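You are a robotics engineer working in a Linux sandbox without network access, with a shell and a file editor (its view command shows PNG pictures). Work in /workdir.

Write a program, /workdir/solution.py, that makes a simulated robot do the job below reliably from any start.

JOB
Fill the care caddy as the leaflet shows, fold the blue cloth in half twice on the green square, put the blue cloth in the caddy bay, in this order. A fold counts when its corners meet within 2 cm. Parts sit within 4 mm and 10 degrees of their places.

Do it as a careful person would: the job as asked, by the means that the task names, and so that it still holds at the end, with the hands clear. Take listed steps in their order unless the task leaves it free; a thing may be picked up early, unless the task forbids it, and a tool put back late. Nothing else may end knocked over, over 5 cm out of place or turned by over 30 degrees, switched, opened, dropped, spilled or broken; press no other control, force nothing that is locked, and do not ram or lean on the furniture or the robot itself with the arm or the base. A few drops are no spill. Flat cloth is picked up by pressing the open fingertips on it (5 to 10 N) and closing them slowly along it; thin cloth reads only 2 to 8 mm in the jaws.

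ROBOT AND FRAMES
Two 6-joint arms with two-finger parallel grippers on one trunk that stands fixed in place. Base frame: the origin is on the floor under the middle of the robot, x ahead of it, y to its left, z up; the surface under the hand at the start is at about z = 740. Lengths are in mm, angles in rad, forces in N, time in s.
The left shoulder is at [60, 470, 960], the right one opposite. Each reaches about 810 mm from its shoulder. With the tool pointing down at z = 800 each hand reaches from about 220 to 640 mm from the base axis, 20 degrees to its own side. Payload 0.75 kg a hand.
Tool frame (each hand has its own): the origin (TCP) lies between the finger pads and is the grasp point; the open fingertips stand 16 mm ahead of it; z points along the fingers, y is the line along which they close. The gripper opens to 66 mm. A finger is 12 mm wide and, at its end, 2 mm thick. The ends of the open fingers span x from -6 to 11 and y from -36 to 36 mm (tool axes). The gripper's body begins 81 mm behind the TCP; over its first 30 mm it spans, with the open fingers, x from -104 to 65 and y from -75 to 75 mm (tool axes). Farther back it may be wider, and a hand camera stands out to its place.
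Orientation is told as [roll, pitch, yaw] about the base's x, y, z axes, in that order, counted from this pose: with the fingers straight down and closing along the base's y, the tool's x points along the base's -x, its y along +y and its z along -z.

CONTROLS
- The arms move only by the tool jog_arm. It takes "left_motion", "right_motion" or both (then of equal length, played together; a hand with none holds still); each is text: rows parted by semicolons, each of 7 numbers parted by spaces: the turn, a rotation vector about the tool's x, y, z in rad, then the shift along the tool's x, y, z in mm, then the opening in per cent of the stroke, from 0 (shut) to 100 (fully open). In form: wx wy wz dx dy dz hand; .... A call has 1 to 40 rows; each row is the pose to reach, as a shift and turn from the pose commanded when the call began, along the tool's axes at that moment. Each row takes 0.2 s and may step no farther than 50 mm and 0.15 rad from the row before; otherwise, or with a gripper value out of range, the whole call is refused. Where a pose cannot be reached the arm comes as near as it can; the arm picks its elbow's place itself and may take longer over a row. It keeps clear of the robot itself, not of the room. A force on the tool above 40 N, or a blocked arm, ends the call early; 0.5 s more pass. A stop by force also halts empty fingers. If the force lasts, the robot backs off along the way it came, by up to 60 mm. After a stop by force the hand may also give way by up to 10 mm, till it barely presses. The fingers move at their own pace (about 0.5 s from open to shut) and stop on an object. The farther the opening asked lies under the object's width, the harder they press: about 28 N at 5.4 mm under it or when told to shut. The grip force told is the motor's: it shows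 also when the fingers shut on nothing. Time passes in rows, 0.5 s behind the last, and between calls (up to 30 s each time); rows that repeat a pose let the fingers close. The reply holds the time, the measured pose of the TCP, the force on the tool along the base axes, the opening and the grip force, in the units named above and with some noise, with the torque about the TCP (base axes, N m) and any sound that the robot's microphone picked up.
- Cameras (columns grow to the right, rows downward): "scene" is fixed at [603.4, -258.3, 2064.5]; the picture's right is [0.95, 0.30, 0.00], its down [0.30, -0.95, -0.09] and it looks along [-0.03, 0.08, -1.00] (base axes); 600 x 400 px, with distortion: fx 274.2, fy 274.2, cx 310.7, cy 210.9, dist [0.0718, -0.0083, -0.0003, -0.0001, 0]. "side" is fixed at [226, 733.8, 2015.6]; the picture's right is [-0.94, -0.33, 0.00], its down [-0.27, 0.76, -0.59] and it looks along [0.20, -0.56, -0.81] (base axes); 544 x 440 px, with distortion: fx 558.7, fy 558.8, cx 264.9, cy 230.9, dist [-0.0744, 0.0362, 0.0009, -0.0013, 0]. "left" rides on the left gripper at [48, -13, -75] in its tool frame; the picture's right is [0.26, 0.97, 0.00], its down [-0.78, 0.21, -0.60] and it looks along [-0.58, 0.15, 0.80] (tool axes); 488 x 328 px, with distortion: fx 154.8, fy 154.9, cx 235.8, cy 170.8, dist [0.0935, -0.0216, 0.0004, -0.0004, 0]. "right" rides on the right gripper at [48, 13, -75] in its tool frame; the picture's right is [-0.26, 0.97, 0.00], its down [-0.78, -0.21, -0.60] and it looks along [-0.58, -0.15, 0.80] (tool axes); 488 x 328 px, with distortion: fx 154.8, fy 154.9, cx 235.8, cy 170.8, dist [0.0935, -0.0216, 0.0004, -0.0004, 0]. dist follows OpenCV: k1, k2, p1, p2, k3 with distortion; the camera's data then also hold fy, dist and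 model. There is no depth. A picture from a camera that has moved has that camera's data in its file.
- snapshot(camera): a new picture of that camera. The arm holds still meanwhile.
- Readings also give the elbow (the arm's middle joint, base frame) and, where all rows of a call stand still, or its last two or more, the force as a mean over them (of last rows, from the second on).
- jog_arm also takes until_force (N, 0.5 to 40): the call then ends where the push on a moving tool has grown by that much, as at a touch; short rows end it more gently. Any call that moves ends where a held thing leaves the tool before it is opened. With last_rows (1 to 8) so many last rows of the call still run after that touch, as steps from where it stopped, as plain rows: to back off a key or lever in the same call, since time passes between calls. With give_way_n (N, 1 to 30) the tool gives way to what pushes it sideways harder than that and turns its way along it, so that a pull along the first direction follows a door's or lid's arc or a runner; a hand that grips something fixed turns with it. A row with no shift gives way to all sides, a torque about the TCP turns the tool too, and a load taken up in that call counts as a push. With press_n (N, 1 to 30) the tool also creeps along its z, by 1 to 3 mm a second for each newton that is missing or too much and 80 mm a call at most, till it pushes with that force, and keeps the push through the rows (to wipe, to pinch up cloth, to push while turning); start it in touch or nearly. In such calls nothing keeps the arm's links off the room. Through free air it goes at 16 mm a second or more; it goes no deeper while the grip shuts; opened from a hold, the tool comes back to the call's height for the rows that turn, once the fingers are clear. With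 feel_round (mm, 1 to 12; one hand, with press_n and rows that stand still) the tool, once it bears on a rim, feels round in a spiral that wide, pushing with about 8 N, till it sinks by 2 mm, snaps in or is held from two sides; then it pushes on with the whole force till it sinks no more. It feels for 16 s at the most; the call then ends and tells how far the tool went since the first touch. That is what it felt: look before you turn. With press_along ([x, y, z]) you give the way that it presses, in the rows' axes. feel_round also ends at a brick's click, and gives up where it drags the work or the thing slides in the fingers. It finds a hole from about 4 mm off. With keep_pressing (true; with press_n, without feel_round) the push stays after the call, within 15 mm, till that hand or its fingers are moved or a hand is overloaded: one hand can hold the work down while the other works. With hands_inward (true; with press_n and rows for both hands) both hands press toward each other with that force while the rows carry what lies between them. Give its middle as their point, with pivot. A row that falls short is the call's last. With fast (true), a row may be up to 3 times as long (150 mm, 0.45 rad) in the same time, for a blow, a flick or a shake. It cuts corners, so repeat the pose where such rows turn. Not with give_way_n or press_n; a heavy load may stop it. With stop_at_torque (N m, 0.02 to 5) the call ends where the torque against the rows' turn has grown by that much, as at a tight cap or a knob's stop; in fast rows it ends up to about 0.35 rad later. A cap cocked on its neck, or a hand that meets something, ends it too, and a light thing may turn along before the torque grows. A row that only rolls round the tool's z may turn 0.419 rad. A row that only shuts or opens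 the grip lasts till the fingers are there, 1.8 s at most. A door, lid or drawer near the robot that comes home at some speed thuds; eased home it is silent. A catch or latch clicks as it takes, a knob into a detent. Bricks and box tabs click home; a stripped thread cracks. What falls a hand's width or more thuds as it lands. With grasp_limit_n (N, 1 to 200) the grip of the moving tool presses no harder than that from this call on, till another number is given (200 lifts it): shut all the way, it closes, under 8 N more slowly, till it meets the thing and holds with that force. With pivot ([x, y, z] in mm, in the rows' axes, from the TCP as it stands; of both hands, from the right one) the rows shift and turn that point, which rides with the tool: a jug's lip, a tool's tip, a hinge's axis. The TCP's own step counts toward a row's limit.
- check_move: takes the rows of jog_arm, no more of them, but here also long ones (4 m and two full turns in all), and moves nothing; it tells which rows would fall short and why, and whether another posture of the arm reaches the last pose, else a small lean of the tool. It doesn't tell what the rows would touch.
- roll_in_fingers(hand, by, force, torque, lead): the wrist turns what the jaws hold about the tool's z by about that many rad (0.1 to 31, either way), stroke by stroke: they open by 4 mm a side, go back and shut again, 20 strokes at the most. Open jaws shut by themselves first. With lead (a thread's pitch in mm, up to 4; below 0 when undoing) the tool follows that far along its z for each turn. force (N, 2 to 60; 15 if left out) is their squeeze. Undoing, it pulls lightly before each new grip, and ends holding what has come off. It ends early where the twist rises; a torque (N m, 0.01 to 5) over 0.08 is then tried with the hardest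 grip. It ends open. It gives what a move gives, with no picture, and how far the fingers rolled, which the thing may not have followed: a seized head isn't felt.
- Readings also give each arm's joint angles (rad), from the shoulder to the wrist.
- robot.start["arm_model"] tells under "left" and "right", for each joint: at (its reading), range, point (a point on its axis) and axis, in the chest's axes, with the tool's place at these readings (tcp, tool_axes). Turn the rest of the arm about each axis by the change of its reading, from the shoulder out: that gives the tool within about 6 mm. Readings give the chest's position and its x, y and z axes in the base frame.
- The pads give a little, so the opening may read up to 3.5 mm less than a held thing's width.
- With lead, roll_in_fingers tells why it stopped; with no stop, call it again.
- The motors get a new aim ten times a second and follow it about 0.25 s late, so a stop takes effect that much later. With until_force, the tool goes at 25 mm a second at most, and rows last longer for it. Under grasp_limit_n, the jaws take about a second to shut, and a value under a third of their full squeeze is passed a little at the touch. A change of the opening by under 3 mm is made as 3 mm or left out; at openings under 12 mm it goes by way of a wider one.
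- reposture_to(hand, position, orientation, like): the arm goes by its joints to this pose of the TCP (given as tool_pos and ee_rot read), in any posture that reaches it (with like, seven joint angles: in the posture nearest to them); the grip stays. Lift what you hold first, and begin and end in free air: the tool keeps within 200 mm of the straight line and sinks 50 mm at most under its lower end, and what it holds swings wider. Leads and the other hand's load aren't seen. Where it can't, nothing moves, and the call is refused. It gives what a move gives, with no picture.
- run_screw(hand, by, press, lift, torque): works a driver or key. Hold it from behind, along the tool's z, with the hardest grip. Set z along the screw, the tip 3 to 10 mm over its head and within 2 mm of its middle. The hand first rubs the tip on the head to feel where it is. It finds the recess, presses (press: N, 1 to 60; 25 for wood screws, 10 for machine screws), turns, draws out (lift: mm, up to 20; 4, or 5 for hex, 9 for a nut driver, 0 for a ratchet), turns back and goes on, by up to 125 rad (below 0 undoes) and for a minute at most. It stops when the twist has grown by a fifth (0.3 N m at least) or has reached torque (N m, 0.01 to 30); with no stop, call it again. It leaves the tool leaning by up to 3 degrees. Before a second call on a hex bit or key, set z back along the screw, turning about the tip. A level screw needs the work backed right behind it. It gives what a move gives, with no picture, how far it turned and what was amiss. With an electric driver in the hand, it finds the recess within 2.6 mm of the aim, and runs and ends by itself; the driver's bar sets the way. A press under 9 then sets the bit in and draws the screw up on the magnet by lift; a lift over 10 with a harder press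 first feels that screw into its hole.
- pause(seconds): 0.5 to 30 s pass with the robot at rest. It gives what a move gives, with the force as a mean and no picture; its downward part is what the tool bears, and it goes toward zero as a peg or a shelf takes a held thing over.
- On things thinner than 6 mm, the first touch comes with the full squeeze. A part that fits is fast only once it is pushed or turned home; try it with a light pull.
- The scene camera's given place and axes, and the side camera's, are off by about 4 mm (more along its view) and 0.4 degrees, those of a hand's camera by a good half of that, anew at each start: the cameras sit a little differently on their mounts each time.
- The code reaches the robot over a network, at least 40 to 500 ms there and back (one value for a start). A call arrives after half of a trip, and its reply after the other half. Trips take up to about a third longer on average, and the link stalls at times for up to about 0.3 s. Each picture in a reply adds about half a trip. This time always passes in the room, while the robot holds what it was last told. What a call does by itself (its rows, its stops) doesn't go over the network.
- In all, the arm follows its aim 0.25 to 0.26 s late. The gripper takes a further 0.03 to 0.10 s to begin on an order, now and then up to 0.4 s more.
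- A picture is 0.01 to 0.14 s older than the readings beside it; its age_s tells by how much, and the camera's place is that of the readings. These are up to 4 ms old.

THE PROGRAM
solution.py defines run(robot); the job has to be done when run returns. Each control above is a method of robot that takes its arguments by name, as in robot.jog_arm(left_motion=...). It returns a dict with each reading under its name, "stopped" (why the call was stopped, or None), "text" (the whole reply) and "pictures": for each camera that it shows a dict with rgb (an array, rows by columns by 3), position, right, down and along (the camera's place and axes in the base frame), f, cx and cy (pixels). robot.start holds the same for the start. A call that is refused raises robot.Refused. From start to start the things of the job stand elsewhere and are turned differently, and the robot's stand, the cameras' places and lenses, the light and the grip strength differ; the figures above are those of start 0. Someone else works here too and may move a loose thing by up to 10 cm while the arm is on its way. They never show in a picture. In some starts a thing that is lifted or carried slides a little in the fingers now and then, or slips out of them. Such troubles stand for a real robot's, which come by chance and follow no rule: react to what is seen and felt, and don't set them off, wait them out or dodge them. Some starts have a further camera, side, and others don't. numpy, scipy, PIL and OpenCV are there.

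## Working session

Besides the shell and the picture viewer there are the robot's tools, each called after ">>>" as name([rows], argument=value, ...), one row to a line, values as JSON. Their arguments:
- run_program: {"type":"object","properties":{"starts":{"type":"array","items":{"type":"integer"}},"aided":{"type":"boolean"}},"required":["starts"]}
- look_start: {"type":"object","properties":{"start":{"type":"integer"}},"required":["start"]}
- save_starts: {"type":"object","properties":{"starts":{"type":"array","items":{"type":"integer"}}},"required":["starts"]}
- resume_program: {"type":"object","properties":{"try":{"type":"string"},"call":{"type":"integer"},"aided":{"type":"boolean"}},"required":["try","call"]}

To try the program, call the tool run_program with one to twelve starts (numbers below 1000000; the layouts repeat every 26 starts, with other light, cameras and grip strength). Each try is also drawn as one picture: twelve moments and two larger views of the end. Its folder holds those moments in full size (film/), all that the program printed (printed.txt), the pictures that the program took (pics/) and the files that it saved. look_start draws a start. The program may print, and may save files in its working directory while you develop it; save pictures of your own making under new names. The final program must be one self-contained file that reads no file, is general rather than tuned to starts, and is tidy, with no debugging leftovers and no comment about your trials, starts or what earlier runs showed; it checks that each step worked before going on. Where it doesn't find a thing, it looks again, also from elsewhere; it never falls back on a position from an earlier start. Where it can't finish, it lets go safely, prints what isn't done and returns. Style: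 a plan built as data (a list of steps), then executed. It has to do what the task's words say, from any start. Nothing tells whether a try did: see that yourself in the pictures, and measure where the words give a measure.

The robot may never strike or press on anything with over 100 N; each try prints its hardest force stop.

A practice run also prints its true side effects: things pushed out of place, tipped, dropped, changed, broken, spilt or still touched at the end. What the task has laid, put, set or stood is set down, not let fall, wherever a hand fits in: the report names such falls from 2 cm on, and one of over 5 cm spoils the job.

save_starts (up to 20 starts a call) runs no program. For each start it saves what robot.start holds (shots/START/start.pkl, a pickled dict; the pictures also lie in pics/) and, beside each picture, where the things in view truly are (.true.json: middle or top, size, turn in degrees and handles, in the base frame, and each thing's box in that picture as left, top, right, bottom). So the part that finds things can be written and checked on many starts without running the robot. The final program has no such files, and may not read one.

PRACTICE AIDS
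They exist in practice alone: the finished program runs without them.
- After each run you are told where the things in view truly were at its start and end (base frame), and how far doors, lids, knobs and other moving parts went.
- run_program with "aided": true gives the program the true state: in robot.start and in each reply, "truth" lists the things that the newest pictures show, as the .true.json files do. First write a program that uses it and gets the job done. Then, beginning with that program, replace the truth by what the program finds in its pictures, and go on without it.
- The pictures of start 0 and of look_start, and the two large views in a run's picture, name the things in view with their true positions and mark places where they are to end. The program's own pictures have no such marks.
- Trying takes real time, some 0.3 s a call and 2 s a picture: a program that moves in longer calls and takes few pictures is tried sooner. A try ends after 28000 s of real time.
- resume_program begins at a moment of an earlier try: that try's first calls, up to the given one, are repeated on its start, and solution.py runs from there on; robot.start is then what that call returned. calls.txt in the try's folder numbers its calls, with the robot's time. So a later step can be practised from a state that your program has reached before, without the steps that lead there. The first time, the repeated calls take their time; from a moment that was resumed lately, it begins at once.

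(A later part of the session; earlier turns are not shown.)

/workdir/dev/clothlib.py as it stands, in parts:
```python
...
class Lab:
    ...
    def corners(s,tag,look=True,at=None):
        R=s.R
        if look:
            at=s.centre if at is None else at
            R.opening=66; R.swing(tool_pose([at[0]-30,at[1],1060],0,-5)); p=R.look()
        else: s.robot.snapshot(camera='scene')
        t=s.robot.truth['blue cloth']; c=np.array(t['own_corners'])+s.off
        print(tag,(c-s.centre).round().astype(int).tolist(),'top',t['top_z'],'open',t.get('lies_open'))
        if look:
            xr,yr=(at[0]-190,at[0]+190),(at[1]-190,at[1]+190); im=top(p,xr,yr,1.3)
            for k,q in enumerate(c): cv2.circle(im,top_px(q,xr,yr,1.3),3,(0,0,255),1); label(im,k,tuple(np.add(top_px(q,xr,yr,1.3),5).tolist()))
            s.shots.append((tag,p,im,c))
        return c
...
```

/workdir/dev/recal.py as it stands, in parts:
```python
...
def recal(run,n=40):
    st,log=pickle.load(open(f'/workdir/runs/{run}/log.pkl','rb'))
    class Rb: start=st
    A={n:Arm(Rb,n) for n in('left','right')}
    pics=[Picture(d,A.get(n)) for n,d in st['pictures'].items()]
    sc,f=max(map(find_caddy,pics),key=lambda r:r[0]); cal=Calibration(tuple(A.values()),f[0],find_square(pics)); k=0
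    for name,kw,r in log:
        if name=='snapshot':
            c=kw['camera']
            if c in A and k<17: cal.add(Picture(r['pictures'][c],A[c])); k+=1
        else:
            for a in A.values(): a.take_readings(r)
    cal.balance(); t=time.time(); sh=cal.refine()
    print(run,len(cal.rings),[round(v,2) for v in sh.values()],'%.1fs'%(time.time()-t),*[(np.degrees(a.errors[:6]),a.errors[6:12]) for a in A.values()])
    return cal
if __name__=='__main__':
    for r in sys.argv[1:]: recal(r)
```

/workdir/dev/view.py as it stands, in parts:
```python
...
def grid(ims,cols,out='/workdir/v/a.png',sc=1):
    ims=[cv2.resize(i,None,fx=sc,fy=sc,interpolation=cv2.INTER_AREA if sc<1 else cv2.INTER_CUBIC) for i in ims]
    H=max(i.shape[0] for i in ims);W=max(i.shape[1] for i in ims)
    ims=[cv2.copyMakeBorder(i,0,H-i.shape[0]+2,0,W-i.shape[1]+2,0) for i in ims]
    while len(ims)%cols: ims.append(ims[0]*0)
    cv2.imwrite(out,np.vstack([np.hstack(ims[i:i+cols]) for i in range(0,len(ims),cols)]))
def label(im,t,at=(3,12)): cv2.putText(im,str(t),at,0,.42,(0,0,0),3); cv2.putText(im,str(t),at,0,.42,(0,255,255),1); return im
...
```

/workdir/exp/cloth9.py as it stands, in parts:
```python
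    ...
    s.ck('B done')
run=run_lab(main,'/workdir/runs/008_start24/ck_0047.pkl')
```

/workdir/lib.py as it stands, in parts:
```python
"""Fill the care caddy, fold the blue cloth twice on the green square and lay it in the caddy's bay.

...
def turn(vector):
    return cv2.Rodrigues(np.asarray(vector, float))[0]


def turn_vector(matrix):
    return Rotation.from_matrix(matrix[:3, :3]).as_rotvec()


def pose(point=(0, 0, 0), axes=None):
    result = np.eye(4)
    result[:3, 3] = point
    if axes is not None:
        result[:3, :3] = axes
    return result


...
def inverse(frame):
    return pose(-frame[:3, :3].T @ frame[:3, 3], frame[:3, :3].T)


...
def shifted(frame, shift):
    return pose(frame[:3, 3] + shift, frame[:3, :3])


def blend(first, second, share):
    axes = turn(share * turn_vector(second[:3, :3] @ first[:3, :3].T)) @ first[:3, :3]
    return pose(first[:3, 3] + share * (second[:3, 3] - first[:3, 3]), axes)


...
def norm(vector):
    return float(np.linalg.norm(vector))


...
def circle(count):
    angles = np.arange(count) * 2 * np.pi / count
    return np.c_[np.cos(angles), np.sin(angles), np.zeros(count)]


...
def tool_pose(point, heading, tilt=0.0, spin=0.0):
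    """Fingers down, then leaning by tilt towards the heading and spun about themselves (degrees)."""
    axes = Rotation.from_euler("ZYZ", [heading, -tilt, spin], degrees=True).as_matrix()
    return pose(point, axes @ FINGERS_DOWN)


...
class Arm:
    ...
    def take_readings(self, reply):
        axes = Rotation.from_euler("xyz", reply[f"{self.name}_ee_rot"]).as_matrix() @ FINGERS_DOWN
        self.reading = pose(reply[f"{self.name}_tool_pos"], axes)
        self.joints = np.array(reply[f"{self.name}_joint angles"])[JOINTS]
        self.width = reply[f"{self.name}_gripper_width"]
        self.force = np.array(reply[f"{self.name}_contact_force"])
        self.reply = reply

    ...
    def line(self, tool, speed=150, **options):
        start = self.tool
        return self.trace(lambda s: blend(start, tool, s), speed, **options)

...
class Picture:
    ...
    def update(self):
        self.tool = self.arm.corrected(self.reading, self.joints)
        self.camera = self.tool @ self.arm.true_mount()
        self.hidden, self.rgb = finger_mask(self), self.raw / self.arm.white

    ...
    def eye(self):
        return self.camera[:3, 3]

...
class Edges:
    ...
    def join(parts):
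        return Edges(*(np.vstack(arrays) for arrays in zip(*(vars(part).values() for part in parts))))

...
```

View /workdir/v/b.png

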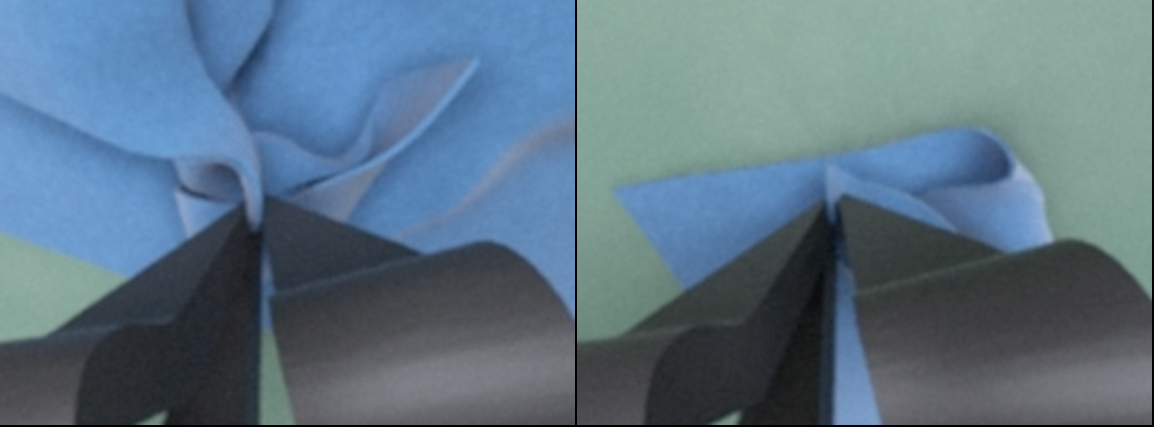

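```bash
mkdir -p /workdir/sim && cd /workdir && cat > sim/jit.py <<'E'
"""Tiny x86-64 compiler. Every float is a 4-lane vector (scalars are broadcast); names starting with i,j,k,n are ints."""
import ast,ctypes,mmap,struct,numpy as np
class Jit:
    def __init__(s,src,arrays,consts={}):
        s.off={}; s.kind={}; s.top=0; s.consts=consts; s.init=[]
        for name,(kind,n) in arrays.items(): s.kind[name]=kind; s.off[name]=s.alloc(n*(16 if kind=='v' else 4))
        s.funcs={f.name:f for f in ast.parse(src).body}; s.c=bytearray(); s.entry={}; s.loops=[]
        for name,f in s.funcs.items():
            while len(s.c)%16: s.e(0x90)
            s.entry[name]=len(s.c); s.block(f.body); s.e(0xC3)
        s.mem=mmap.mmap(-1,s.top+64,flags=mmap.MAP_PRIVATE|mmap.MAP_ANONYMOUS); s.raw=np.frombuffer(s.mem,np.uint8)
        for o,b in s.init: s.mem[o:o+16]=b
        s.a={n:s.raw[s.off[n]:s.off[n]+k[1]*(16 if k[0]=='v' else 4)].view(np.int32 if k[0]=='i' else np.float32).reshape((-1,4) if k[0]=='v' else -1) for n,k in arrays.items()}
        s.code=mmap.mmap(-1,len(s.c),prot=7); s.code[:]=bytes(s.c); base=ctypes.addressof(ctypes.c_char.from_buffer(s.code))
        s.fn={n:ctypes.CFUNCTYPE(None,ctypes.c_void_p)(base+o) for n,o in s.entry.items()}; s.ptr=s.raw.ctypes.data
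    def __call__(s,n): s.fn[n](s.ptr)
    def set(s,**kw):
        for n,v in kw.items():
            o=s.off[n]
            if s.isint(n): s.raw[o:o+4].view(np.int32)[0]=v
            else: s.raw[o:o+16].view(np.float32)[:]=v if np.ndim(v)==0 else [*v,0]
    def get(s,n): o=s.off[n]; return s.raw[o:o+4].view(np.int32)[0] if s.isint(n) else s.raw[o:o+12].view(np.float32).copy()
    def alloc(s,n): o=s.top; s.top+=(n+15)//16*16; return o
    def var(s,n):
        if n not in s.off: s.off[n]=s.alloc(16)
        return s.off[n]
    def const(s,b):
        if b not in s.off: s.off[b]=s.alloc(16); s.init.append((s.off[b],b))
        return s.off[b]
    def isint(s,n): return n[0] in 'ijkn'
    def e(s,*b): s.c+=bytes(b)
    def op(s,code,r,m,pre=()):
        """m: ('r',reg) | ('m',disp) | ('x',reg,log scale,disp)"""
        rex=(r>>3)<<2|((m[1]>>3) if m[0]=='r' else (m[1]>>3)<<1 if m[0]=='x' else 0); s.e(*pre)
        if rex: s.e(0x40|rex)
        s.e(*code)
        if m[0]=='r': s.e(0xC0|(r&7)<<3|m[1]&7)
        elif m[0]=='m': s.e(0x87|(r&7)<<3); s.c+=struct.pack('<i',m[1])
        else: s.e(0x84|(r&7)<<3,m[2]<<6|(m[1]&7)<<3|7); s.c+=struct.pack('<i',m[3])
    G=[0,1,2,6,8,9,10,11]
    def typ(s,x):
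        if isinstance(x,ast.Name): return isinstance(s.consts[x.id],int) if x.id in s.consts else s.isint(x.id)
        if isinstance(x,ast.Constant): return isinstance(x.value,int)
        if isinstance(x,ast.Subscript): return s.kind[x.value.id]=='i'
        if isinstance(x,ast.BinOp): return s.typ(x.left) and s.typ(x.right)
        if isinstance(x,ast.UnaryOp): return s.typ(x.operand)
        return False
    def lit(s,x): return x.value if isinstance(x,ast.Constant) else s.consts.get(x.id) if isinstance(x,ast.Name) else None
    def addr(s,x,g):
        if isinstance(x,ast.Name): return ('m',s.var(x.id))
        s.iexp(x.slice,g); r=s.G[g]
        if s.kind[x.value.id]=='v': s.op([3],r,('r',r)); return ('x',r,3,s.off[x.value.id])
        return ('x',r,2,s.off[x.value.id])
    def iexp(s,x,g):
        r=s.G[g]
        if s.lit(x) is not None: s.op([0xC7],0,('r',r)); s.c+=struct.pack('<i',s.lit(x))
        elif isinstance(x,(ast.Name,ast.Subscript)): s.op([0x8B],r,s.addr(x,g))
        elif isinstance(x,ast.UnaryOp): s.iexp(x.operand,g); s.op([0xF7],3,('r',r))
        else: s.iexp(x.left,g); s.iexp(x.right,g+1); s.op({ast.Add:[3],ast.Sub:[0x2B],ast.Mult:[15,0xAF],ast.BitAnd:[0x23]}[type(x.op)],r,('r',s.G[g+1]))
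    def operand(s,x,r,g):
        if s.lit(x) is not None: return ('m',s.const(struct.pack('<4f',*[s.lit(x)]*4)))
        if isinstance(x,ast.Name) or (isinstance(x,ast.Subscript) and s.kind[x.value.id]=='v'):
            assert not s.typ(x),ast.dump(x); return s.addr(x,g)
        s.fexp(x,r,g); return ('r',r)
    def shuf(s,d,r,k): s.op([15,0x70],d,('r',r),[0x66]); s.e(k)
    def fexp(s,x,r,g):
        assert r<14
        if isinstance(x,ast.Subscript) and s.kind[x.value.id]=='f': s.op([15,0x10],r,s.addr(x,g),[0xF3]); s.shuf(r,r,0)
        elif isinstance(x,(ast.Name,ast.Constant,ast.Subscript)): s.op([15,0x28],r,s.operand(x,r,g))
        elif isinstance(x,ast.UnaryOp): s.fexp(x.operand,r,g); s.op([15,0x57],r,('m',s.const(struct.pack('<4f',*[-0.]*4))))
        elif isinstance(x,ast.BinOp): s.fexp(x.left,r,g); s.op([15,{ast.Add:0x58,ast.Sub:0x5C,ast.Mult:0x59,ast.Div:0x5E}[type(x.op)]],r,s.operand(x.right,r+1,g))
        else:
            f=x.func.id; s.fexp(x.args[0],r,g)
            if f=='sqrt': s.op([15,0x51],r,('r',r))
            elif f=='abs': s.op([15,0x54],r,('m',s.const(struct.pack('<4I',*[0x7fffffff]*4))))
            elif f in('xof','yof','zof'): s.shuf(r,r,0x55*'xyz'.index(f[0]))
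            elif f in('min','max'): s.op([15,0x5D if f=='min' else 0x5F],r,s.operand(x.args[1],r+1,g))
            elif f in('dot','sq'):
                s.op([15,0x59],r,s.operand(x.args[1],r+1,g) if f=='dot' else ('r',r))
                for k in(0xB1,0x4E): s.shuf(r+1,r,k); s.op([15,0x58],r,('r',r+1))
            elif f=='cross':
                s.fexp(x.args[1],r+1,g); s.shuf(14,r,0xC9); s.shuf(15,r+1,0xC9); s.op([15,0x59],r,('r',15)); s.op([15,0x59],14,('r',r+1)); s.op([15,0x5C],r,('r',14)); s.shuf(r,r,0xC9)
            else: raise NameError(f)
    def jump(s,*code): s.e(*code,0,0,0,0); return len(s.c)
    def land(s,js,at=None):
        for j in js: s.c[j-4:j]=struct.pack('<i',(len(s.c) if at is None else at)-j)
    def unless(s,t):
        if isinstance(t,ast.BoolOp): assert isinstance(t.op,ast.And); return sum((s.unless(v) for v in t.values),[])
        a,b,o=t.left,t.comparators[0],type(t.ops[0])
        if s.typ(a): s.iexp(a,0); s.iexp(b,1); s.op([0x3B],0,('r',1)); return [s.jump(15,{ast.Lt:0x8D,ast.Gt:0x8E,ast.Eq:0x85,ast.NotEq:0x84}[o])]
        s.fexp(a,0,0); s.op([15,0x2F],0,s.operand(b,1,0)); return [s.jump(15,{ast.Lt:0x83,ast.Gt:0x86}[o])]
    def assign(s,t,v):
        if s.typ(t): s.iexp(v,0); s.op([0x89],0,s.addr(t,1))
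        else:
            s.fexp(v,0,0)
            if isinstance(t,ast.Subscript) and s.kind[t.value.id]=='f': s.op([15,0x11],0,s.addr(t,0),[0xF3])
            else: s.op([15,0x29],0,s.addr(t,0))
    def block(s,body):
        for x in body:
            if isinstance(x,ast.Assign): s.assign(x.targets[0],x.value)
            elif isinstance(x,ast.AugAssign): s.assign(x.target,ast.BinOp(x.target,x.op,x.value))
            elif isinstance(x,ast.Expr): s.block(s.funcs[x.value.func.id].body)
            elif isinstance(x,ast.If):
                js=s.unless(x.test); s.block(x.body)
                if x.orelse: j=s.jump(0xE9); s.land(js); s.block(x.orelse); js=[j]
                s.land(js)
            elif isinstance(x,ast.For):
                s.assign(x.target,ast.Constant(0)); top=len(s.c); js=s.unless(ast.Compare(x.target,[ast.Lt()],x.iter.args))
                s.block(x.body); s.op([0xFF],0,s.addr(x.target,0)); s.land([s.jump(0xE9)],top); s.land(js)
            else: raise SyntaxError(ast.dump(x))
E
cat > sim/cloth.py <<'E'
import numpy as np,cv2
from sim.jit import Jit
N=17; V=N*N; CELL=280/(N-1); T=2*(N-1)**2
SRC='''
def broad():
    ncand=0
    for j in range(T):
        c=(X[TA[j]]+X[TB[j]]+X[TC[j]])*0.33333
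        for i in range(V):
            if sq(X[i]-c)<520.:
                if OK[j*V+i]>0 and ncand<29000:
                    CV[ncand]=i; CT[ncand]=j; ncand+=1
            else: SIDE[j*V+i]=0
def narrow():
    ncon=0
    for k in range(ncand):
        i=CV[k]; j=CT[k]; a=X[TA[j]]; e1=X[TB[j]]-a; e2=X[TC[j]]-a; p=X[i]-a
        m=cross(e1,e2); r=1./(sq(m)+1e-6); u=dot(cross(p,e2),m)*r; v=dot(cross(e1,p),m)*r; kk=j*V+i
        lo=min(min(u,v),1.-u-v); m=m*sqrt(r); h=dot(p,m)
        if lo>-0.12 and abs(h)<5. and ncon<5000:
            if SIDE[kk]==0:
                SIDE[kk]=1
                if h<0.: SIDE[kk]=2
            if SIDE[kk]==2:
                m=-m; h=-h
            if h<thick+1.2:
                w=max(1.-u-v,0.); u=max(u,0.); v=max(v,0.); r=1./(u+v+w); u*=r; v*=r; w*=r
                KV[ncon]=i; KA[ncon]=TA[j]; KB[ncon]=TB[j]; KC[ncon]=TC[j]; KN[ncon]=m; KU[ncon]=u; KW[ncon]=w; KQ[ncon]=v
                KM[ncon]=1./(1.+u*u+v*v+w*w); ncon+=1
        else: SIDE[kk]=0
def step():
    for i in range(V):
        p=X[i]; v=(p-P[i])*keep+grav; P[i]=p; X[i]=p+v
    for k in range(nbend):
        i=BA[k]; j=BB[k]; kk=BC[k]; d=(X[i]+X[kk]-X[j]*2.)*BK[k]+(X[i]+X[kk]-X[j]*2.-P[i]-P[kk]+P[j]*2.)*bdamp
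        X[i]-=d; X[kk]-=d; X[j]+=d+d
    for k in range(nedge):
        i=EA[k]; j=EB[k]; d=X[j]-X[i]; d=d*((1.-EL[k]/sqrt(sq(d)+1e-6))*EK[k]); X[i]+=d; X[j]-=d
    for k in range(ncon):
        i=KV[k]; ia=KA[k]; ib=KB[k]; ic=KC[k]; w=KW[k]; u=KU[k]; v=KQ[k]; m=KN[k]
        d=X[i]-X[ia]*w-X[ib]*u-X[ic]*v; h=thick-dot(d,m)
        if h>0.:
            h=min(h,0.02); d=d-(P[i]-P[ia]*w-P[ib]*u-P[ic]*v); d=d-m*dot(d,m)
            d=(m*h-d*min(1.,mucc*h/sqrt(sq(d)+1e-14)))*KM[k]
            X[i]+=d; X[ia]-=d*w; X[ib]-=d*u; X[ic]-=d*v
    for k in range(npin):
        ia=PA[k]; ib=PB[k]; ic=PC[k]; w=PW[k]; u=PU[k]; v=PQ[k]; PT[k]+=PD[k]
        d=(PT[k]-X[ia]*w-X[ib]*u-X[ic]*v)*PK[k]; d=d*min(1.,cap/sqrt(sq(d)+1e-12)); X[ia]+=d*w; X[ib]+=d*u; X[ic]+=d*v
    for i in range(V):
        p=X[i]; h=1.-zof(p)
        if h>0.:
            d=(p-P[i])*plane; X[i]=p+up*h-d*min(1.,mu*h/sqrt(sq(d)+1e-14))
def run():
    broad()
    for irun in range(nouter):
        narrow()
        for jrun in range(ninner): step()
'''
A={'X':('v',V),'P':('v',V),'OK':('i',T*V),'SIDE':('i',T*V),'KN':('v',5001),'PT':('v',200),'PD':('v',200)}
for names,kind,n in(('TA TB TC','i',T),('CV CT','i',30000),('KV KA KB KC','i',5001),('KU KW KQ KM','f',5001),('BA BB BC EA EB','i',1500),('BK EL EK','f',1500),('PA PB PC','i',200),('PW PU PQ PK','f',200)):
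    A.update({k:(kind,n) for k in names.split()})
IDX=np.arange(V).reshape(N,N); UV=np.stack(np.meshgrid(*[np.linspace(-140,140,N)]*2,indexing='ij'),-1).reshape(-1,2)
TRI=np.array([t for i in range(N-1) for j in range(N-1) for a,b,c,d in[(IDX[i,j],IDX[i+1,j],IDX[i+1,j+1],IDX[i,j+1])] for t in(((a,b,c),(a,c,d)) if (i+j)%2==0 else ((a,b,d),(b,c,d)))])
CORNERS=[IDX[0,0],IDX[-1,0],IDX[-1,-1],IDX[0,-1]]
DEFAULT=dict(ell=20.,twist=.5,shear=.01,mu=.6,mucc=.6,air=3.,bdamp=.002)
class Cloth:
    def __init__(s,dt=.0005,**kw):
        s.j=j=Jit(SRC,A,dict(V=V,T=T)); s.a=a=j.a; s.dt=dt; s.frame=.025
        a['TA'][:],a['TB'][:],a['TC'][:]=TRI.T
        ij=np.stack(np.divmod(np.arange(V),N),1); a['OK'][:]=(np.abs(ij[TRI][:,:,None]-ij[None,None]).sum(3).min(1)>1).ravel()
        s.config(**kw); s.reset()
    def config(s,**kw):
        s.p=p={**DEFAULT,**kw}; a=s.a; dt=s.dt; E=[];B=[]
        k=9810*p['ell']**3/CELL**4*dt*dt; sh=p['shear']*(dt/.0005)**2
        for di,dj in((1,1),(1,-1),(1,0),(0,1)):
            diag=di and dj
            for par in(0,1):
                for i in range(N):
                    for j in range(N):
                        if (i if di else j)%2==par and 0<=i+di<N and 0<=j+dj<N: E.append((IDX[i,j],IDX[i+di,j+dj],CELL*np.hypot(di,dj),.5*sh/(1+sh) if diag else .5))
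            for par in(0,1,2):
                for i in range(N):
                    for j in range(N):
                        if (i if di else j)%3==par and min(i-di,j-dj,j+dj)>=0 and max(i+di,j+dj,j-dj)<N:
                            B.append((IDX[i-di,j-dj],IDX[i,j],IDX[i+di,j+dj],k*p['twist']/4 if diag else k*(1-p['twist']/2)))
        for names,L in(('EA EB EL EK',E),('BA BB BC BK',B)):
            for n,col in zip(names.split(),zip(*L)): a[n][:len(L)]=col
        s.j.set(nedge=len(E),nbend=len(B),keep=1-p['air']*dt,grav=[0,0,-9810*dt*dt],bdamp=p['bdamp']*dt/.0005,thick=2.,mu=p['mu'],mucc=p['mucc'],up=[0,0,1],plane=[1,1,0],ninner=10,nouter=round(s.frame/dt/10),cap=.5)
    def reset(s,x=None):
        s.a['X'][:]=0; s.a['X'][:,:3]=np.c_[UV,np.ones(V)] if x is None else x; s.a['P'][:]=s.a['X']; s.a['SIDE'][:]=0; s.unpin()
    def state(s): return s.a['X'].copy(),s.a['P'].copy(),s.a['SIDE'].astype(np.int8)
    def restore(s,st): s.a['X'][:],s.a['P'][:],s.a['SIDE'][:]=st; s.unpin()
    @property
    def x(s): return s.a['X'][:,:3].astype(float)
    def unpin(s): s.j.set(npin=0); s.n=0
    def pin(s,tris,bary,k=.5):
        n=s.n=len(tris); a=s.a; s.j.set(npin=n); tris=np.array(tris); bary=np.array(bary)
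        a['PA'][:n],a['PB'][:n],a['PC'][:n]=tris.T; a['PW'][:n],a['PU'][:n],a['PQ'][:n]=bary.T; a['PK'][:n]=k/(bary**2).sum(1)
        at=(s.x[tris]*bary[...,None]).sum(1); a['PT'][:n,:3]=at; return at
    def advance(s,targets=None):
        if s.n: s.a['PD'][:s.n,:3]=(targets-s.a['PT'][:s.n,:3])*(s.dt/s.frame)
        s.j('run')
    def wait(s,t):
        for _ in range(round(t/s.frame)): s.advance(s.a['PT'][:s.n,:3].copy())
    def under(s,p,reach=0.):
        """every layer under the point: (triangle, weights)"""
        P=s.x[TRI]; e1,e2,q=P[:,1,:2]-P[:,0,:2],P[:,2,:2]-P[:,0,:2],p[:2]-P[:,0,:2]; cr=lambda a,b:a[:,0]*b[:,1]-a[:,1]*b[:,0]
        det=cr(e1,e2)+1e-9; u,v=cr(q,e2)/det,cr(e1,q)/det; b=np.c_[1-u-v,u,v]
        return [(TRI[k],b[k]) for k in np.nonzero(b.min(1)>=0)[0]]
    def pinch(s,tip,W,t=.6):
        """tip: pose of the point between the fingertips (tool axes); both fingers stick to all layers under them"""
        hits=[];loc=[]
        for side in(-1,1):
            for x in(-5,0,5):
                h=s.under(tip[:3,3]+tip[:3,0]*x+tip[:3,1]*side*W/2); h.sort(key=lambda h:h[1]@s.x[h[0],2])
                for layer,hit in enumerate(h): hits.append(hit); loc.append((x,side,layer,len(h)))
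        if not hits: return False
        loc=np.array(loc,float); at=s.pin(*zip(*hits),k=.1); layers=loc[:,3].max()
        end=tip[:3,3]+loc[:,:1]*tip[:3,0]*[1,1,0]+(loc[:,1]*(2+2*loc[:,2]))[:,None]*tip[:3,1]; end[:,2]=1.5+2*loc[:,2]
        rel=(s.x-tip[:3,3])@tip[:3,:3]; mid=(abs(rel[:,1])<W/2-6)&(abs(rel[:,0])<40); n=round(t/s.frame)
        for k in range(n):
            if k<n/4: s.a['X'][mid,2]+=.06
            s.advance(at+(end-at)*(k+1)/n)
        rel=(s.x-tip[:3,3])@tip[:3,:3]; up=-rel[:,2]
        inside=np.nonzero((abs(rel[:,1])<9+2*layers)&(abs(rel[:,0])<9+.3*up)&(up>7))[0]
        hits+=[((i,i,i),(1.,0,0)) for i in inside]; at=s.pin(*zip(*hits),k=.1)
        s.local=(at-tip[:3,3])@tip[:3,:3]; s.local[len(loc):,1]=s.local[len(loc):,1].clip(-2*layers,2*layers); s.tip=tip
        s.move(lambda u:tip,.1); return True
    def press(s,tip,W):
        hits=[h for side in(-1,1) for x in(-5,5) for h in s.under(tip[:3,3]+tip[:3,0]*x+tip[:3,1]*side*W/2)]
        if not hits: return False
        at=s.pin(*zip(*hits),k=.1); at[:,2]=np.minimum(at[:,2],1+2*(len(hits)-1)//4); s.local=(at-tip[:3,3])@tip[:3,:3]; s.move(lambda u:tip,.2); return True
    def move(s,way,t,each=None):
        n=max(round(t/s.frame),1)
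        for k in range(n):
            s.tip=way((k+1)/n); s.advance(s.local@s.tip[:3,:3].T+s.tip[:3,3] if s.n else None)
            if each: each(k/n)
    def release(s,t=.6): s.unpin(); s.wait(t)
    def corners(s): return s.x[CORNERS]
def draw(x,az=0,el=90,size=260,span=400,centre=(0,0,0),tip=None):
    """x up and y left when seen from above; the first top face is blue, the under face orange"""
    a,e=np.radians([az,el]); fw=np.array([np.cos(a)*np.cos(e),np.sin(a)*np.cos(e),-np.sin(e)]); rt=np.array([np.sin(a),-np.cos(a),0]); dn=np.cross(fw,rt)
    px=lambda p:((np.stack([(p-centre)@rt,(p-centre)@dn],-1)/span+.5)*size*16).astype(np.int32)
    im=np.full((size,size,3),(150,175,140),np.uint8); P=x[TRI]; n=np.cross(P[:,1]-P[:,0],P[:,2]-P[:,0]); n/=np.linalg.norm(n,axis=1)[:,None]+1e-9
    key=-(P.mean(1)@fw) if el<80 else P[:,:,2].mean(1)
    if el<80: key=key*.2+P[:,:,2].mean(1)
    edge=(abs(UV).max(1)>139)
    for k in np.argsort(key):
        f=n[k]@fw; sh=.45+.55*abs(n[k]@[.4,.3,.86]); col=np.array((235,160,90) if f<0 else (90,170,245))*sh
        q=px(P[k]); cv2.fillConvexPoly(im,q,col.tolist(),cv2.LINE_8,4); m=edge[TRI[k]]
        if m.sum()==2 and abs(UV[TRI[k]][m][0]-UV[TRI[k]][m][1]).min()<1: cv2.line(im,*map(tuple,q[m].tolist()),(0,0,0),1,cv2.LINE_AA,4)
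    for k,q in enumerate(px(x[CORNERS])//16): cv2.circle(im,tuple(q.tolist()),2,(0,0,255),-1); cv2.putText(im,str(k),tuple((q+3).tolist()),0,.35,(255,255,255),1)
    if tip is not None: cv2.line(im,*map(tuple,px(np.array([tip[:3,3],tip[:3,3]-60*tip[:3,2]])).tolist()),(30,30,30),2,cv2.LINE_AA,4)
    return im
E
cat > sim/t1.py <<'E'
import sys,time; sys.path.insert(0,'/workdir')
from sim.cloth import *
from lib import tool_pose,shifted
from dev.view import grid,label
c=Cloth(); ims=[]
for name,p,cl,q,h in(('corner d',[126,111,0],0,[126,-150,30],55),('diag',[115,115,0],-45,[115,-150,30],55),('mid',[0,111,0],0,[0,-111,10],100)):
    c.reset(); t=time.time(); T=tool_pose(p,cl); c.pinch(T,46); ims.append(draw(c.x,20,35,tip=T)); d=np.array(q)-p
    way=lambda u:tool_pose(np.array(p)+d*u+[0,0,(h-q[2]/2)*(1-abs(2*u-1)**2)],cl+(90*u if name=='diag' else 0))
    c.move(lambda u:way(u/2),2); ims.append(draw(c.x,20,35,tip=c.tip)); c.move(lambda u:way(.5+u/2),2); ims.append(draw(c.x,20,35,tip=c.tip)); c.release(); ims+=[draw(c.x,20,35),draw(c.x)]
    print(name,time.time()-t,c.corners().round().tolist(),c.j.get('ncand'),c.j.get('ncon'),c.x[:,2].max())
grid(ims,5,'v/a.png')
E
python sim/t1.py
```

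```text
Traceback (most recent call last):
  File "/workdir/sim/t1.py", line 5, in <module>
    c=Cloth(); ims=[]
  File "/workdir/sim/cloth.py", line 68, in __init__
    s.j=j=Jit(SRC,A,dict(V=V,T=T)); s.a=a=j.a; s.dt=dt; s.frame=.025
          ~~~^^^^^^^^^^^^^^^^^^^^^
  File "/workdir/sim/jit.py", line 10, in __init__
    s.entry[name]=len(s.c); s.block(f.body); s.e(0xC3)
                            ~~~~~~~^^^^^^^^
  File "/workdir/sim/jit.py", line 109, in block
    s.block(x.body); s.op([0xFF],0,s.addr(x.target,0)); s.land([s.jump(0xE9)],top); s.land(js)
    ~~~~~~~^^^^^^^^
  File "/workdir/sim/jit.py", line 100, in block
    if isinstance(x,ast.Assign): s.assign(x.targets[0],x.value)
                                 ~~~~~~~~^^^^^^^^^^^^^^^^^^^^^^
  File "/workdir/sim/jit.py", line 95, in assign
    s.fexp(v,0,0)
    ~~~~~~^^^^^^^
  File "/workdir/sim/jit.py", line 71, in fexp
    elif isinstance(x,ast.BinOp): s.fexp(x.left,r,g); s.op([15,{ast.Add:0x58,ast.Sub:0x5C,ast.Mult:0x59,ast.Div:0x5E}[type(x.op)]],r,s.operand(x.right,r+1,g))
                                  ~~~~~~^^^^^^^^^^^^
  File "/workdir/sim/jit.py", line 71, in fexp
    elif isinstance(x,ast.BinOp): s.fexp(x.left,r,g); s.op([15,{ast.Add:0x58,ast.Sub:0x5C,ast.Mult:0x59,ast.Div:0x5E}[type(x.op)]],r,s.operand(x.right,r+1,g))
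                                                                                                                                     ~~~~~~~~~^^^^^^^^^^^^^^^
  File "/workdir/sim/jit.py", line 63, in operand
    assert not s.typ(x),ast.dump(x); return s.addr(x,g)
           ^^^^^^^^^^^^
AssertionError: Name(id='keep', ctx=Load())
```

```bash
cd /workdir && sed -i 's/\*keep+grav/*fade+grav/; s/keep=1-p/fade=1-p/' sim/cloth.py && python sim/t1.py
```

```text
corner d 0.21895694732666016 [[-137.0, -140.0, 1.0], [143.0, -140.0, 1.0], [139.0, -161.0, 1.0], [-26.0, 52.0, 1.0]] 2314 214 25.101652145385742
diag 0.22544455528259277 [[-140.0, -118.0, 1.0], [127.0, -203.0, 1.0], [90.0, -164.0, 10.0], [23.0, 21.0, 1.0]] 2204 234 29.027982711791992
mid 0.24656462669372559 [[-140.0, -130.0, 1.0], [140.0, -130.0, 1.0], [107.0, -35.0, 5.0], [-63.0, -6.0, 1.0]] 2768 854 28.068893432617188
```

View /workdir/v/a.png

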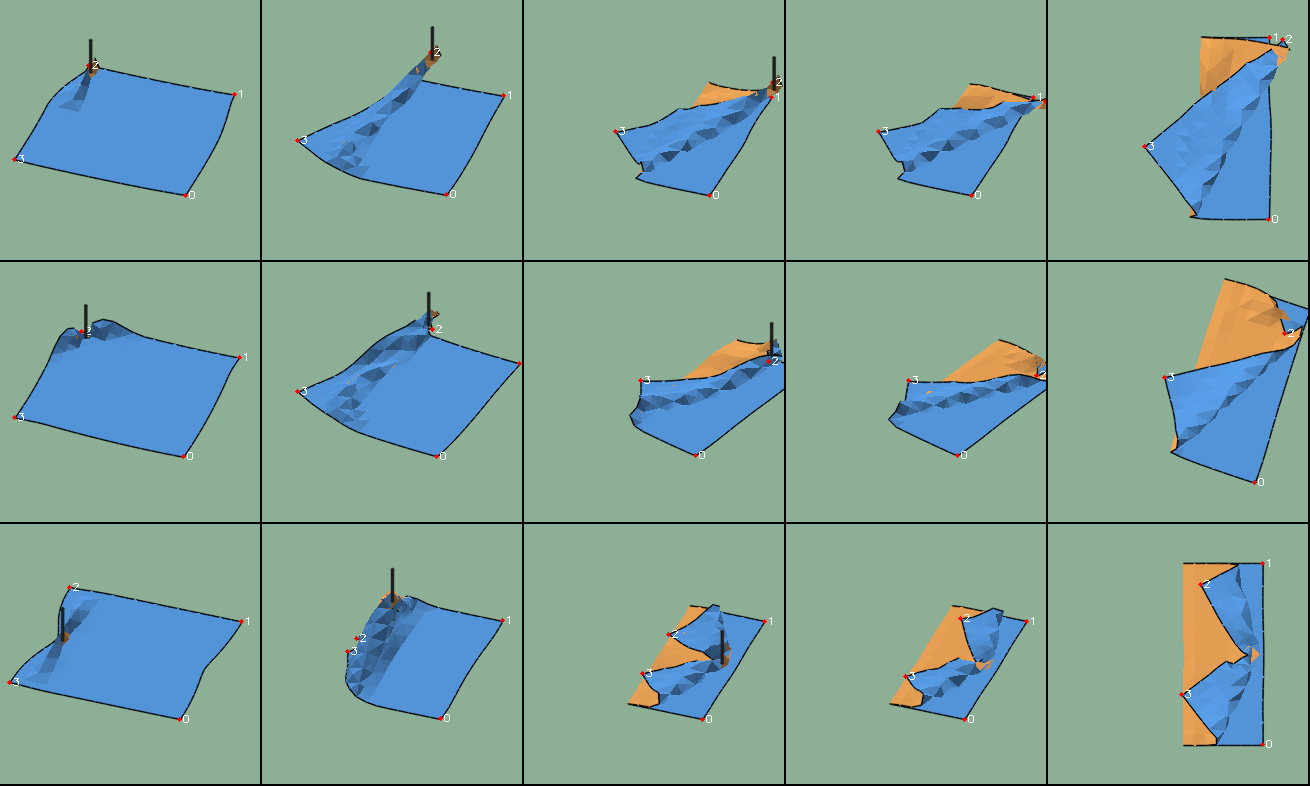

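```bash
cd /workdir && cat > sim/episodes.py <<'E'
"""turn run logs into episodes: start corners + events in the frame of the truth"""
import sys,glob,pickle,re; sys.path.insert(0,'/workdir')
from lib import *
TIP=pose([2,0,16.])
def episodes(folder,ck):
    n,state,truth,_=pickle.load(open(ck,'rb')); L,R,cal=state[:3]; off=(cal.square[:3,3]-truth['green square']['top'])*[1,1,0]
    st,log=pickle.load(open(folder+'/log.pkl','rb')); ev=[]; c0=np.array(truth['blue cloth']['own_corners'])+off; held=False; opening=66
    def tool(r): R.take_readings(r); return R.tool@TIP
    prev=tool(st)
    for name,kw,r in log:
        for t in r.get('truth',[]) or []:
            if t['name']=='blue cloth':
                c=np.array(t['own_corners'])+off
                if ev: ev.append(('see',c,t['top_z']))
                else: c0=c
        if name!='jog_arm' or 'right_motion' not in kw: continue
        rows=np.array([x.split() for x in kw['right_motion'].split(';')],float); now=tool(r); o=rows[:,6]*.66
        if 'press_n' in kw and o[-1]==0 and opening>5:
            if R.width>.8: ev.append(('pinch',now,opening,R.width)); held=True
            else: ev.append(('miss',))
        elif held and o[0]>1: ev.append(('release',)); held=False
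        elif held:
            P=[prev@inverse(TIP)@pose(x[3:6],turn(x[:3]))@TIP for x in rows]; dp=now[:3,3]-P[-1][:3,3]; dr=turn_vector(now@inverse(P[-1]))
            P=[prev]+[pose(p[:3,3]+dp*(k+1)/len(P),turn(dr*(k+1)/len(P))@p[:3,:3]) for k,p in enumerate(P)]; ev.append(('move',P))
            if R.width<.5: ev.append(('miss',)); held=False
        elif 'press_n' in kw and norm((now-prev)[:2,3])>8: ev.append(('slide',prev,now,opening))
        prev=now; opening=o[-1]
    return c0,ev
if __name__=='__main__':
    out={}
    for f in sorted(glob.glob('/workdir/runs/0*')):
        k=int(f.split('/')[-1][:3])
        if k<9: continue
        try: c0,ev=episodes(f,'/workdir/runs/008_'+f.split('_')[-1]+'/ck_0047.pkl')
        except Exception as e: print(f,repr(e)); continue
        out[k]=c0,ev; print(k,' '.join(e[0][:2] for e in ev))
    pickle.dump(out,open('/workdir/sim/episodes.pkl','wb'))
E
cat > sim/cma.py <<'E'
import numpy as np,multiprocessing as mp,time
def cma(f,x0,sigma,iters,lam=16,seed=0,show=5,pool=True):
    rng=np.random.default_rng(seed); n=len(x0); m=np.array(x0,float); mu=lam//2; w=np.log(mu+.5)-np.log(np.arange(1,mu+1)); w/=w.sum(); me=1/(w@w)
    cc=(4+me/n)/(n+4+2*me/n); cs=(me+2)/(n+me+5); c1=2/((n+1.3)**2+me); cm=min(1-c1,2*(me-2+1/me)/((n+2)**2+me)); ds=1+cs+2*max(0,np.sqrt((me-1)/(n+1))-1)
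    C=np.eye(n); pc=np.zeros(n); ps=np.zeros(n); chi=np.sqrt(n)*(1-1/(4*n)); P=mp.Pool(2) if pool else None; t=time.time()
    for it in range(iters):
        e,B=np.linalg.eigh(C); D=np.sqrt(e.clip(1e-12)); Z=rng.standard_normal((lam,n)); Y=Z*D@B.T; X=m+sigma*Y
        F=np.array(P.map(f,list(X),1) if P else [f(x) for x in X]); o=np.argsort(F)[:mu]; y=w@Y[o]; m=m+sigma*y
        ps=(1-cs)*ps+np.sqrt(cs*(2-cs)*me)*B@(w@Z[o]); pc=(1-cc)*pc+np.sqrt(cc*(2-cc)*me)*y
        C=(1-c1-cm)*C+c1*np.outer(pc,pc)+cm*(Y[o].T*w)@Y[o]; sigma*=np.exp(cs/ds*(np.linalg.norm(ps)/chi-1))
        if show and(it%show==show-1): print(f'it {it+1} best {F.min():.1f} median {np.median(F):.1f} sigma {sigma:.2f} t {time.time()-t:.0f}',flush=True)
    if P: P.close()
    return m
E
python sim/episodes.py
```

```text
9 pi se se re se se se se se se se se pi se se re se se se se se se se se pi se se re se se se se se se se se pi se se re se se se se se se se se pi se se re se se se se se se se se pi se se re se se se se se se se se pi se se re se se se se se se se se pi se se re se se se se se se se se pi se se re se se se se se se se se pi se se re se se se se se se mi se se se se se se se
10 pi se se mo se se mo se se mo se se mo se se re se se se
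11 pi se se mo se se mo se se mo se se mo se se re se se se
12 pi se se mo se se mo se se mo se se mo se se re se se se
13 pi se se mo se se mo se se mo se se re se se se se se se se mi se se se se se se se se se pi se se mo se se mo se se re se se se
14 pi se se mo se se mo se se mo se se re se se se se se se se pi se se mo mi se se se se se se se
15 pi se se mo se se mo se se mo se se re se se se se se se se mi se se se se se se se se se mi se se se se se se se se se mi se se se se se se se se se se se se se
16 mi se se se se se se se se se mi se se se se se se se mi se se se se se se se se se se se se se sl se se se se se se se sl se se se se se se se se mi se se se
17 pi se se mo mi se se se se se se se se se se mi se se se
18 pi se se mo se se re se se se se se se se sl se se se se se se se se sl se se se se se se se se se se se se se se se se se se mi se se se
19 pi se mo se se re se se se se se se se se pi se mo se mo se se re se se se
20 pi se mo se mo se mo se se re se se se se se se se se se pi se mo se mo se se re se se se
21 pi se mo se se mo se se re se se se se se se se se se pi se mo se se mo se se re se se se se
22 pi se mo se se mo se se re se se se se se se se se se pi se mo mi se se se se se se se se
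```

```bash
cd /workdir && sed -i "s/            if t\['name'\]=='blue cloth':/            if t['name']=='blue cloth' and name=='snapshot':/" sim/episodes.py && python sim/episodes.py >/dev/null && cat > sim/fit.py <<'E'
import sys,pickle; sys.path.insert(0,'/workdir')
from sim.cloth import *
from sim.cma import cma
from lib import blend,tool_pose,shifted,pose
from dev.view import grid,label
EP=pickle.load(open('/workdir/sim/episodes.pkl','rb')); c=Cloth()
def start(c0):
    m=c0[:,:2].mean(0); U=UV[CORNERS]; H=(c0[:,:2]-m).T@U; a=np.arctan2(H[1,0]-H[0,1],H[0,0]+H[1,1]); Rm=np.array([[np.cos(a),-np.sin(a)],[np.sin(a),np.cos(a)]])
    return np.c_[UV@Rm.T,np.ones(V)],np.r_[m,740]
def play(k,shrink,verbose=False):
    c0,ev=EP[k]; x,o=start(c0); c.reset(x); err=[]; done=False
    for e in ev:
        if e[0]=='miss' or (done and e[0]!='see'): break
        if e[0]=='pinch': c.pinch(shifted(e[1],-o),e[2]-shrink,1.5)
        elif e[0]=='move':
            P=[shifted(p,-o) for p in e[1]]; n=len(P)-1
            c.move(lambda u:blend(P[min(int(u*n),n-1)],P[min(int(u*n),n-1)+1],u*n-min(int(u*n),n-1)),.2*n); c.wait(.3)
        elif e[0]=='release': c.release(); done=True
        elif e[0]=='see':
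            d=np.linalg.norm(c.corners()+o-e[1],axis=1); err.append(np.sqrt(d+4).mean())
            if verbose and done: print(k,'real',(e[1]-o).round().astype(int).tolist(),e[2]-740,'sim',c.corners().round().astype(int).tolist(),round(c.x[:,2].max()))
            if done: break
    return np.mean(err)**2-4
KEYS=[10,11,12,13,14,15,18,19,20,21,22]
def par(z): return dict(ell=22*np.exp(.25*z[0]),twist=float(np.clip(.5+.4*z[1],0,1.9)),shear=.01*np.exp(1.5*z[2]),mu=.6*np.exp(.4*z[3]),mucc=.6*np.exp(.4*z[4]),air=3*np.exp(z[5]),bdamp=min(.002*np.exp(z[6]),.03)),4+5*z[7]
def f(z):
    p,sh=par(z); c.config(**p); return np.nan_to_num(np.mean([play(k,sh) for k in KEYS]),nan=99)+.1*z@z
if __name__=='__main__':
    z=cma(f,np.zeros(8),1,22,lam=14,show=4); p,sh=par(z); print({k:round(float(v),4) for k,v in p.items()},sh); c.config(**p); ims=[]
    for k in KEYS: e=play(k,sh,True); ims.append(label(draw(c.x,size=200),'%d %.0f'%(k,e)))
    grid(ims,6)
E
timeout 570 python sim/fit.py
```

```text
it 4 best 22.4 median 24.4 sigma 0.84 t 103
it 8 best 21.1 median 22.8 sigma 0.70 t 216
it 12 best 21.1 median 23.2 sigma 0.64 t 325
it 16 best 20.5 median 23.8 sigma 0.63 t 424
it 20 best 20.5 median 22.5 sigma 0.55 t 526
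```

```bash
cd /workdir && python - <<'E'
s=open('sim/cloth.py').read()
s=s.replace('''    def release(s''','''    def through(s,poses,t=.2):
        """linear steps of the held points through these poses, t seconds each"""
        s.frame,f=.05,s.frame; s.j.set(nouter=round(s.frame/s.dt/10)); n=max(round(t/s.frame),1)
        for P in poses:
            a=s.a['PT'][:s.n,:3].astype(float); b=s.local@P[:3,:3].T+P[:3,3]; s.tip=P
            for k in range(n): s.advance(a+(b-a)*(k+1)/n)
        s.frame=f; s.j.set(nouter=round(s.frame/s.dt/10))
    def release(s''')
open('sim/cloth.py','w').write(s)
s=open('sim/fit.py').read()
s=s.replace("c.move(lambda u:blend(P[min(int(u*n),n-1)],P[min(int(u*n),n-1)+1],u*n-min(int(u*n),n-1)),.2*n)","c.through(P[1:])").replace("e[2]-shrink,1.5","e[2]-shrink,.8")
s=s.replace("if verbose and done:","if verbose and (done or verbose>1):")
open('sim/fit.py','w').write(s)
E
export OMP_NUM_THREADS=1 OPENBLAS_NUM_THREADS=1; python - <<'E'
import time
from sim.fit import *
for ell in(12,16,20,26,32):
  for sh in(.001,.01,.1):
    t=time.time(); c.config(ell=ell,shear=sh); e=[play(k,4) for k in KEYS]; print(ell,sh,np.round(e).astype(int),round(np.mean(e),1),round(time.time()-t,1))
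c.config()
for k in(10,13,21,22): play(k,4,2)
E
```

```text
12 0.001 [16 17 18 17 18 17 19 31 33 39 44] 24.5 2.9
12 0.01 [15 15 23 15 13 17 16 27 31 28 37] 21.6 2.9
12 0.1 [22 19 30 29 19 37 19 33 22 57 18] 28.0 2.9
16 0.001 [18 18 21 16 17 18 21 32 33 40 42] 25.0 2.8
16 0.01 [13 17 16 14 13 15 17 26 31 36 39] 21.6 2.8
16 0.1 [23 20 29 27 23 32 18 36 43 60 29] 30.9 2.8
20 0.001 [17 19 20 17 18 17 18 31 21 38 44] 23.6 2.8
20 0.01 [16 15 23 15 14 17 16 26 31 33 42] 22.5 2.8
20 0.1 [25 18 29 23 22 27 11 24 43 59 28] 28.1 2.9
26 0.001 [17 21 20 17 17 17 20 27 30 30 53] 24.4 2.8
26 0.01 [18 26 22 18 14 16 16 27 45 30 42] 25.1 2.8
26 0.1 [27 24 30 24 19 27 14 30 43 55 29] 29.2 2.8
32 0.001 [22 23 19 23 22 17 21 30 35 28 50] 26.3 2.7
32 0.01 [17 28 25 17 14 22 16 27 46 30 48] 26.3 2.7
32 0.1 [33 27 34 17 26 43 18 31 44 42 54] 33.5 2.6
10 real [[-118, 144, 1], [-123, -134, 1], [160, -136, 1], [164, 124, 3]] 17.0 sim [[-134, 142, 1], [-139, -137, 1], [141, -138, 1], [146, 133, 1]] 18
10 real [[-119, 146, 1], [-125, -136, 1], [117, -60, 1], [113, 42, 1]] 99.0 sim [[-130, 143, 1], [-135, -137, 1], [119, -66, 1], [124, 60, 1]] 103
10 real [[-118, 146, 1], [-123, -136, 1], [36, -10, 30], [36, 4, 32]] 142.0 sim [[-129, 143, 1], [-135, -137, 1], [34, 1, 20], [39, -3, 18]] 147
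10 real [[-118, 146, 1], [-123, -136, 1], [13, -6, 1], [6, 8, 5]] 102.0 sim [[-130, 143, 1], [-136, -137, 1], [-9, 7, 1], [3, -8, 1]] 106
10 real [[-127, 146, 1], [-127, -136, 1], [6, -4, 2], [-4, 12, 5]] 37.0 sim [[-130, 143, 1], [-136, -137, 1], [9, 5, 1], [6, 71, 1]] 39
10 real [[-127, 146, 1], [-127, -136, 1], [7, -6, 1], [-2, 14, 5]] 36.0 sim [[-130, 143, 1], [-136, -137, 1], [4, 2, 1], [-1, 75, 2]] 42
13 real [[-134, 138, 1], [-123, -144, 1], [130, -148, 7], [149, 122, 3]] 17.0 sim [[-136, 142, 1], [-131, -138, 1], [149, -127, 4], [143, 125, 1]] 16
13 real [[-128, 140, 1], [-130, -142, 1], [51, -148, 117], [136, 42, 3]] 124.0 sim [[-128, 142, 1], [-140, -137, 1], [70, -130, 111], [132, 63, 1]] 125
13 real [[-128, 140, 1], [-131, -142, 1], [-25, -150, 119], [97, -14, 3]] 126.0 sim [[-128, 142, 1], [-142, -137, 1], [-6, -130, 112], [104, 16, 1]] 127
13 real [[-128, 140, 1], [-130, -142, 1], [-100, -152, 24], [81, -28, 3]] 34.0 sim [[-128, 142, 1], [-143, -137, 1], [-82, -135, 18], [88, 2, 1]] 32
13 real [[-128, 140, 1], [-130, -142, 1], [-90, -156, 25], [81, -28, 3]] 35.0 sim [[-128, 142, 1], [-143, -137, 1], [-75, -138, 13], [89, 3, 1]] 29
21 real [[-34, 156, 1], [-127, -108, 1], [151, -164, 1], [138, -8, 53]] 72.0 sim [[-75, 129, 1], [-140, -135, 1], [140, -132, 1], [140, -18, 54]] 68
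21 real [[5, 56, 1], [-120, -104, 1], [148, -200, 1], [135, -138, 32]] 52.0 sim [[-31, 50, 1], [-141, -136, 1], [139, -144, 1], [136, -148, 33]] 47
21 real [[2, 56, 1], [-120, -104, 1], [148, -200, 1], [152, -140, 8]] 28.0 sim [[-32, 50, 1], [-141, -136, 1], [139, -144, 1], [136, -150, 1]] 24
22 real [[-92, 98, 1], [-129, -102, 1], [146, -174, 1], [117, -12, 45]] 66.0 sim [[-55, 132, 1], [-141, -126, 1], [138, -148, 1], [114, -9, 53]] 71
22 real [[-65, -4, 2], [-115, -104, 1], [119, -264, 1], [109, -144, 26]] 47.0 sim [[-17, 30, 1], [-142, -125, 1], [135, -167, 1], [103, -147, 33]] 52
22 real [[-68, -4, 1], [-115, -104, 1], [119, -264, 1], [119, -206, 15]] 29.0 sim [[-26, 27, 1], [-142, -126, 1], [135, -166, 1], [110, -159, 8]] 26
```

```bash
cd /workdir && python - <<'E'
s=open('sim/cloth.py').read()
s=s.replace("if (i if di else j)%2==par and 0<=i+di<N and 0<=j+dj<N: E","if (i if di else j)%2==par and 0<=i+di<N and 0<=j+dj<N and (not diag or [1,(i+j)%2==0,dj>0,dj<0][p['mode']]): E")
s=s.replace("DEFAULT=dict(","DEFAULT=dict(mode=0,")
open('sim/cloth.py','w').write(s)
E
cat > sim/t2.py <<'E'
from sim.fit import *
import multiprocessing as mp,itertools
def g(a):
    mode,sh,ell=a; c.config(ell=ell,shear=sh,mode=mode); e=[play(k,4) for k in KEYS]; return f'{a} {np.round(e).astype(int)} {np.mean(e):.1f}'
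print('\n'.join(mp.Pool(2).map(g,list(itertools.product((1,2,3),(.03,.3,10),(12,20))))))
E
export OMP_NUM_THREADS=1 OPENBLAS_NUM_THREADS=1 PYTHONPATH=/workdir; python sim/t2.py
```

```text
Traceback (most recent call last):
  File "/workdir/sim/t2.py", line 1, in <module>
    from sim.fit import *
  File "/workdir/sim/fit.py", line 2, in <module>
    from sim.cloth import *
  File "/workdir/sim/cloth.py", line 1, in <module>
    import numpy as np,cv2
ModuleNotFoundError: No module named 'cv2'
```

```bash
cd /workdir && echo $PYTHONPATH; printf 'export OMP_NUM_THREADS=1 OPENBLAS_NUM_THREADS=1 PYTHONPATH=/workdir:$PYTHONPATH\ncd /workdir\n' > env.sh; . ./env.sh; python sim/t2.py
```

```text
(1, 0.03, 12) [15 14 17 13 14 16 20 21 30 29 47] 21.6
(1, 0.03, 20) [14 10 18 14 14 19 14 26 32 35 49] 22.3
(1, 0.3, 12) [25 14 26 14 31 43 14 19 28 39 40] 26.6
(1, 0.3, 20) [13 17 22 27 11 38 10 21 41 27 33] 23.5
(1, 10, 12) [26 22 34 24 21 35 13 31 34 38 22] 27.2
(1, 10, 20) [11 22 44 25 30 46 16 25 36 44 35] 30.4
(2, 0.03, 12) [14 15 18 13 12 13 16 34 21 30 39] 20.5
(2, 0.03, 20) [15 16 17 19 13 15 15 24 29 40 35] 21.6
(2, 0.3, 12) [19 13 21 20 20 29 12 53 28 39 28] 25.6
(2, 0.3, 20) [12 15 19 15 14 26  8 64 42 43 39] 26.8
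(2, 10, 12) [26 23 35 34 14 37 15 44 34 48 34] 31.2
(2, 10, 20) [23 19 35 15 23 31 10 57 44 39 47] 31.2
(3, 0.03, 12) [14 19 23 17 15 17 18 22 30 32 49] 23.3
(3, 0.03, 20) [13 18 24 17 14 18 18 25 33 28 47] 23.2
(3, 0.3, 12) [17 17 31 38 33 40 19 17 31 25 47] 28.6
(3, 0.3, 20) [13 14 20 35 30 36 11 29 42 32 35] 27.1
(3, 10, 12) [28 24 35 41 40 44 28 35 57 32 75] 39.8
(3, 10, 20) [23 26 43 43 38 44 21 25 47 31 76] 37.9
```

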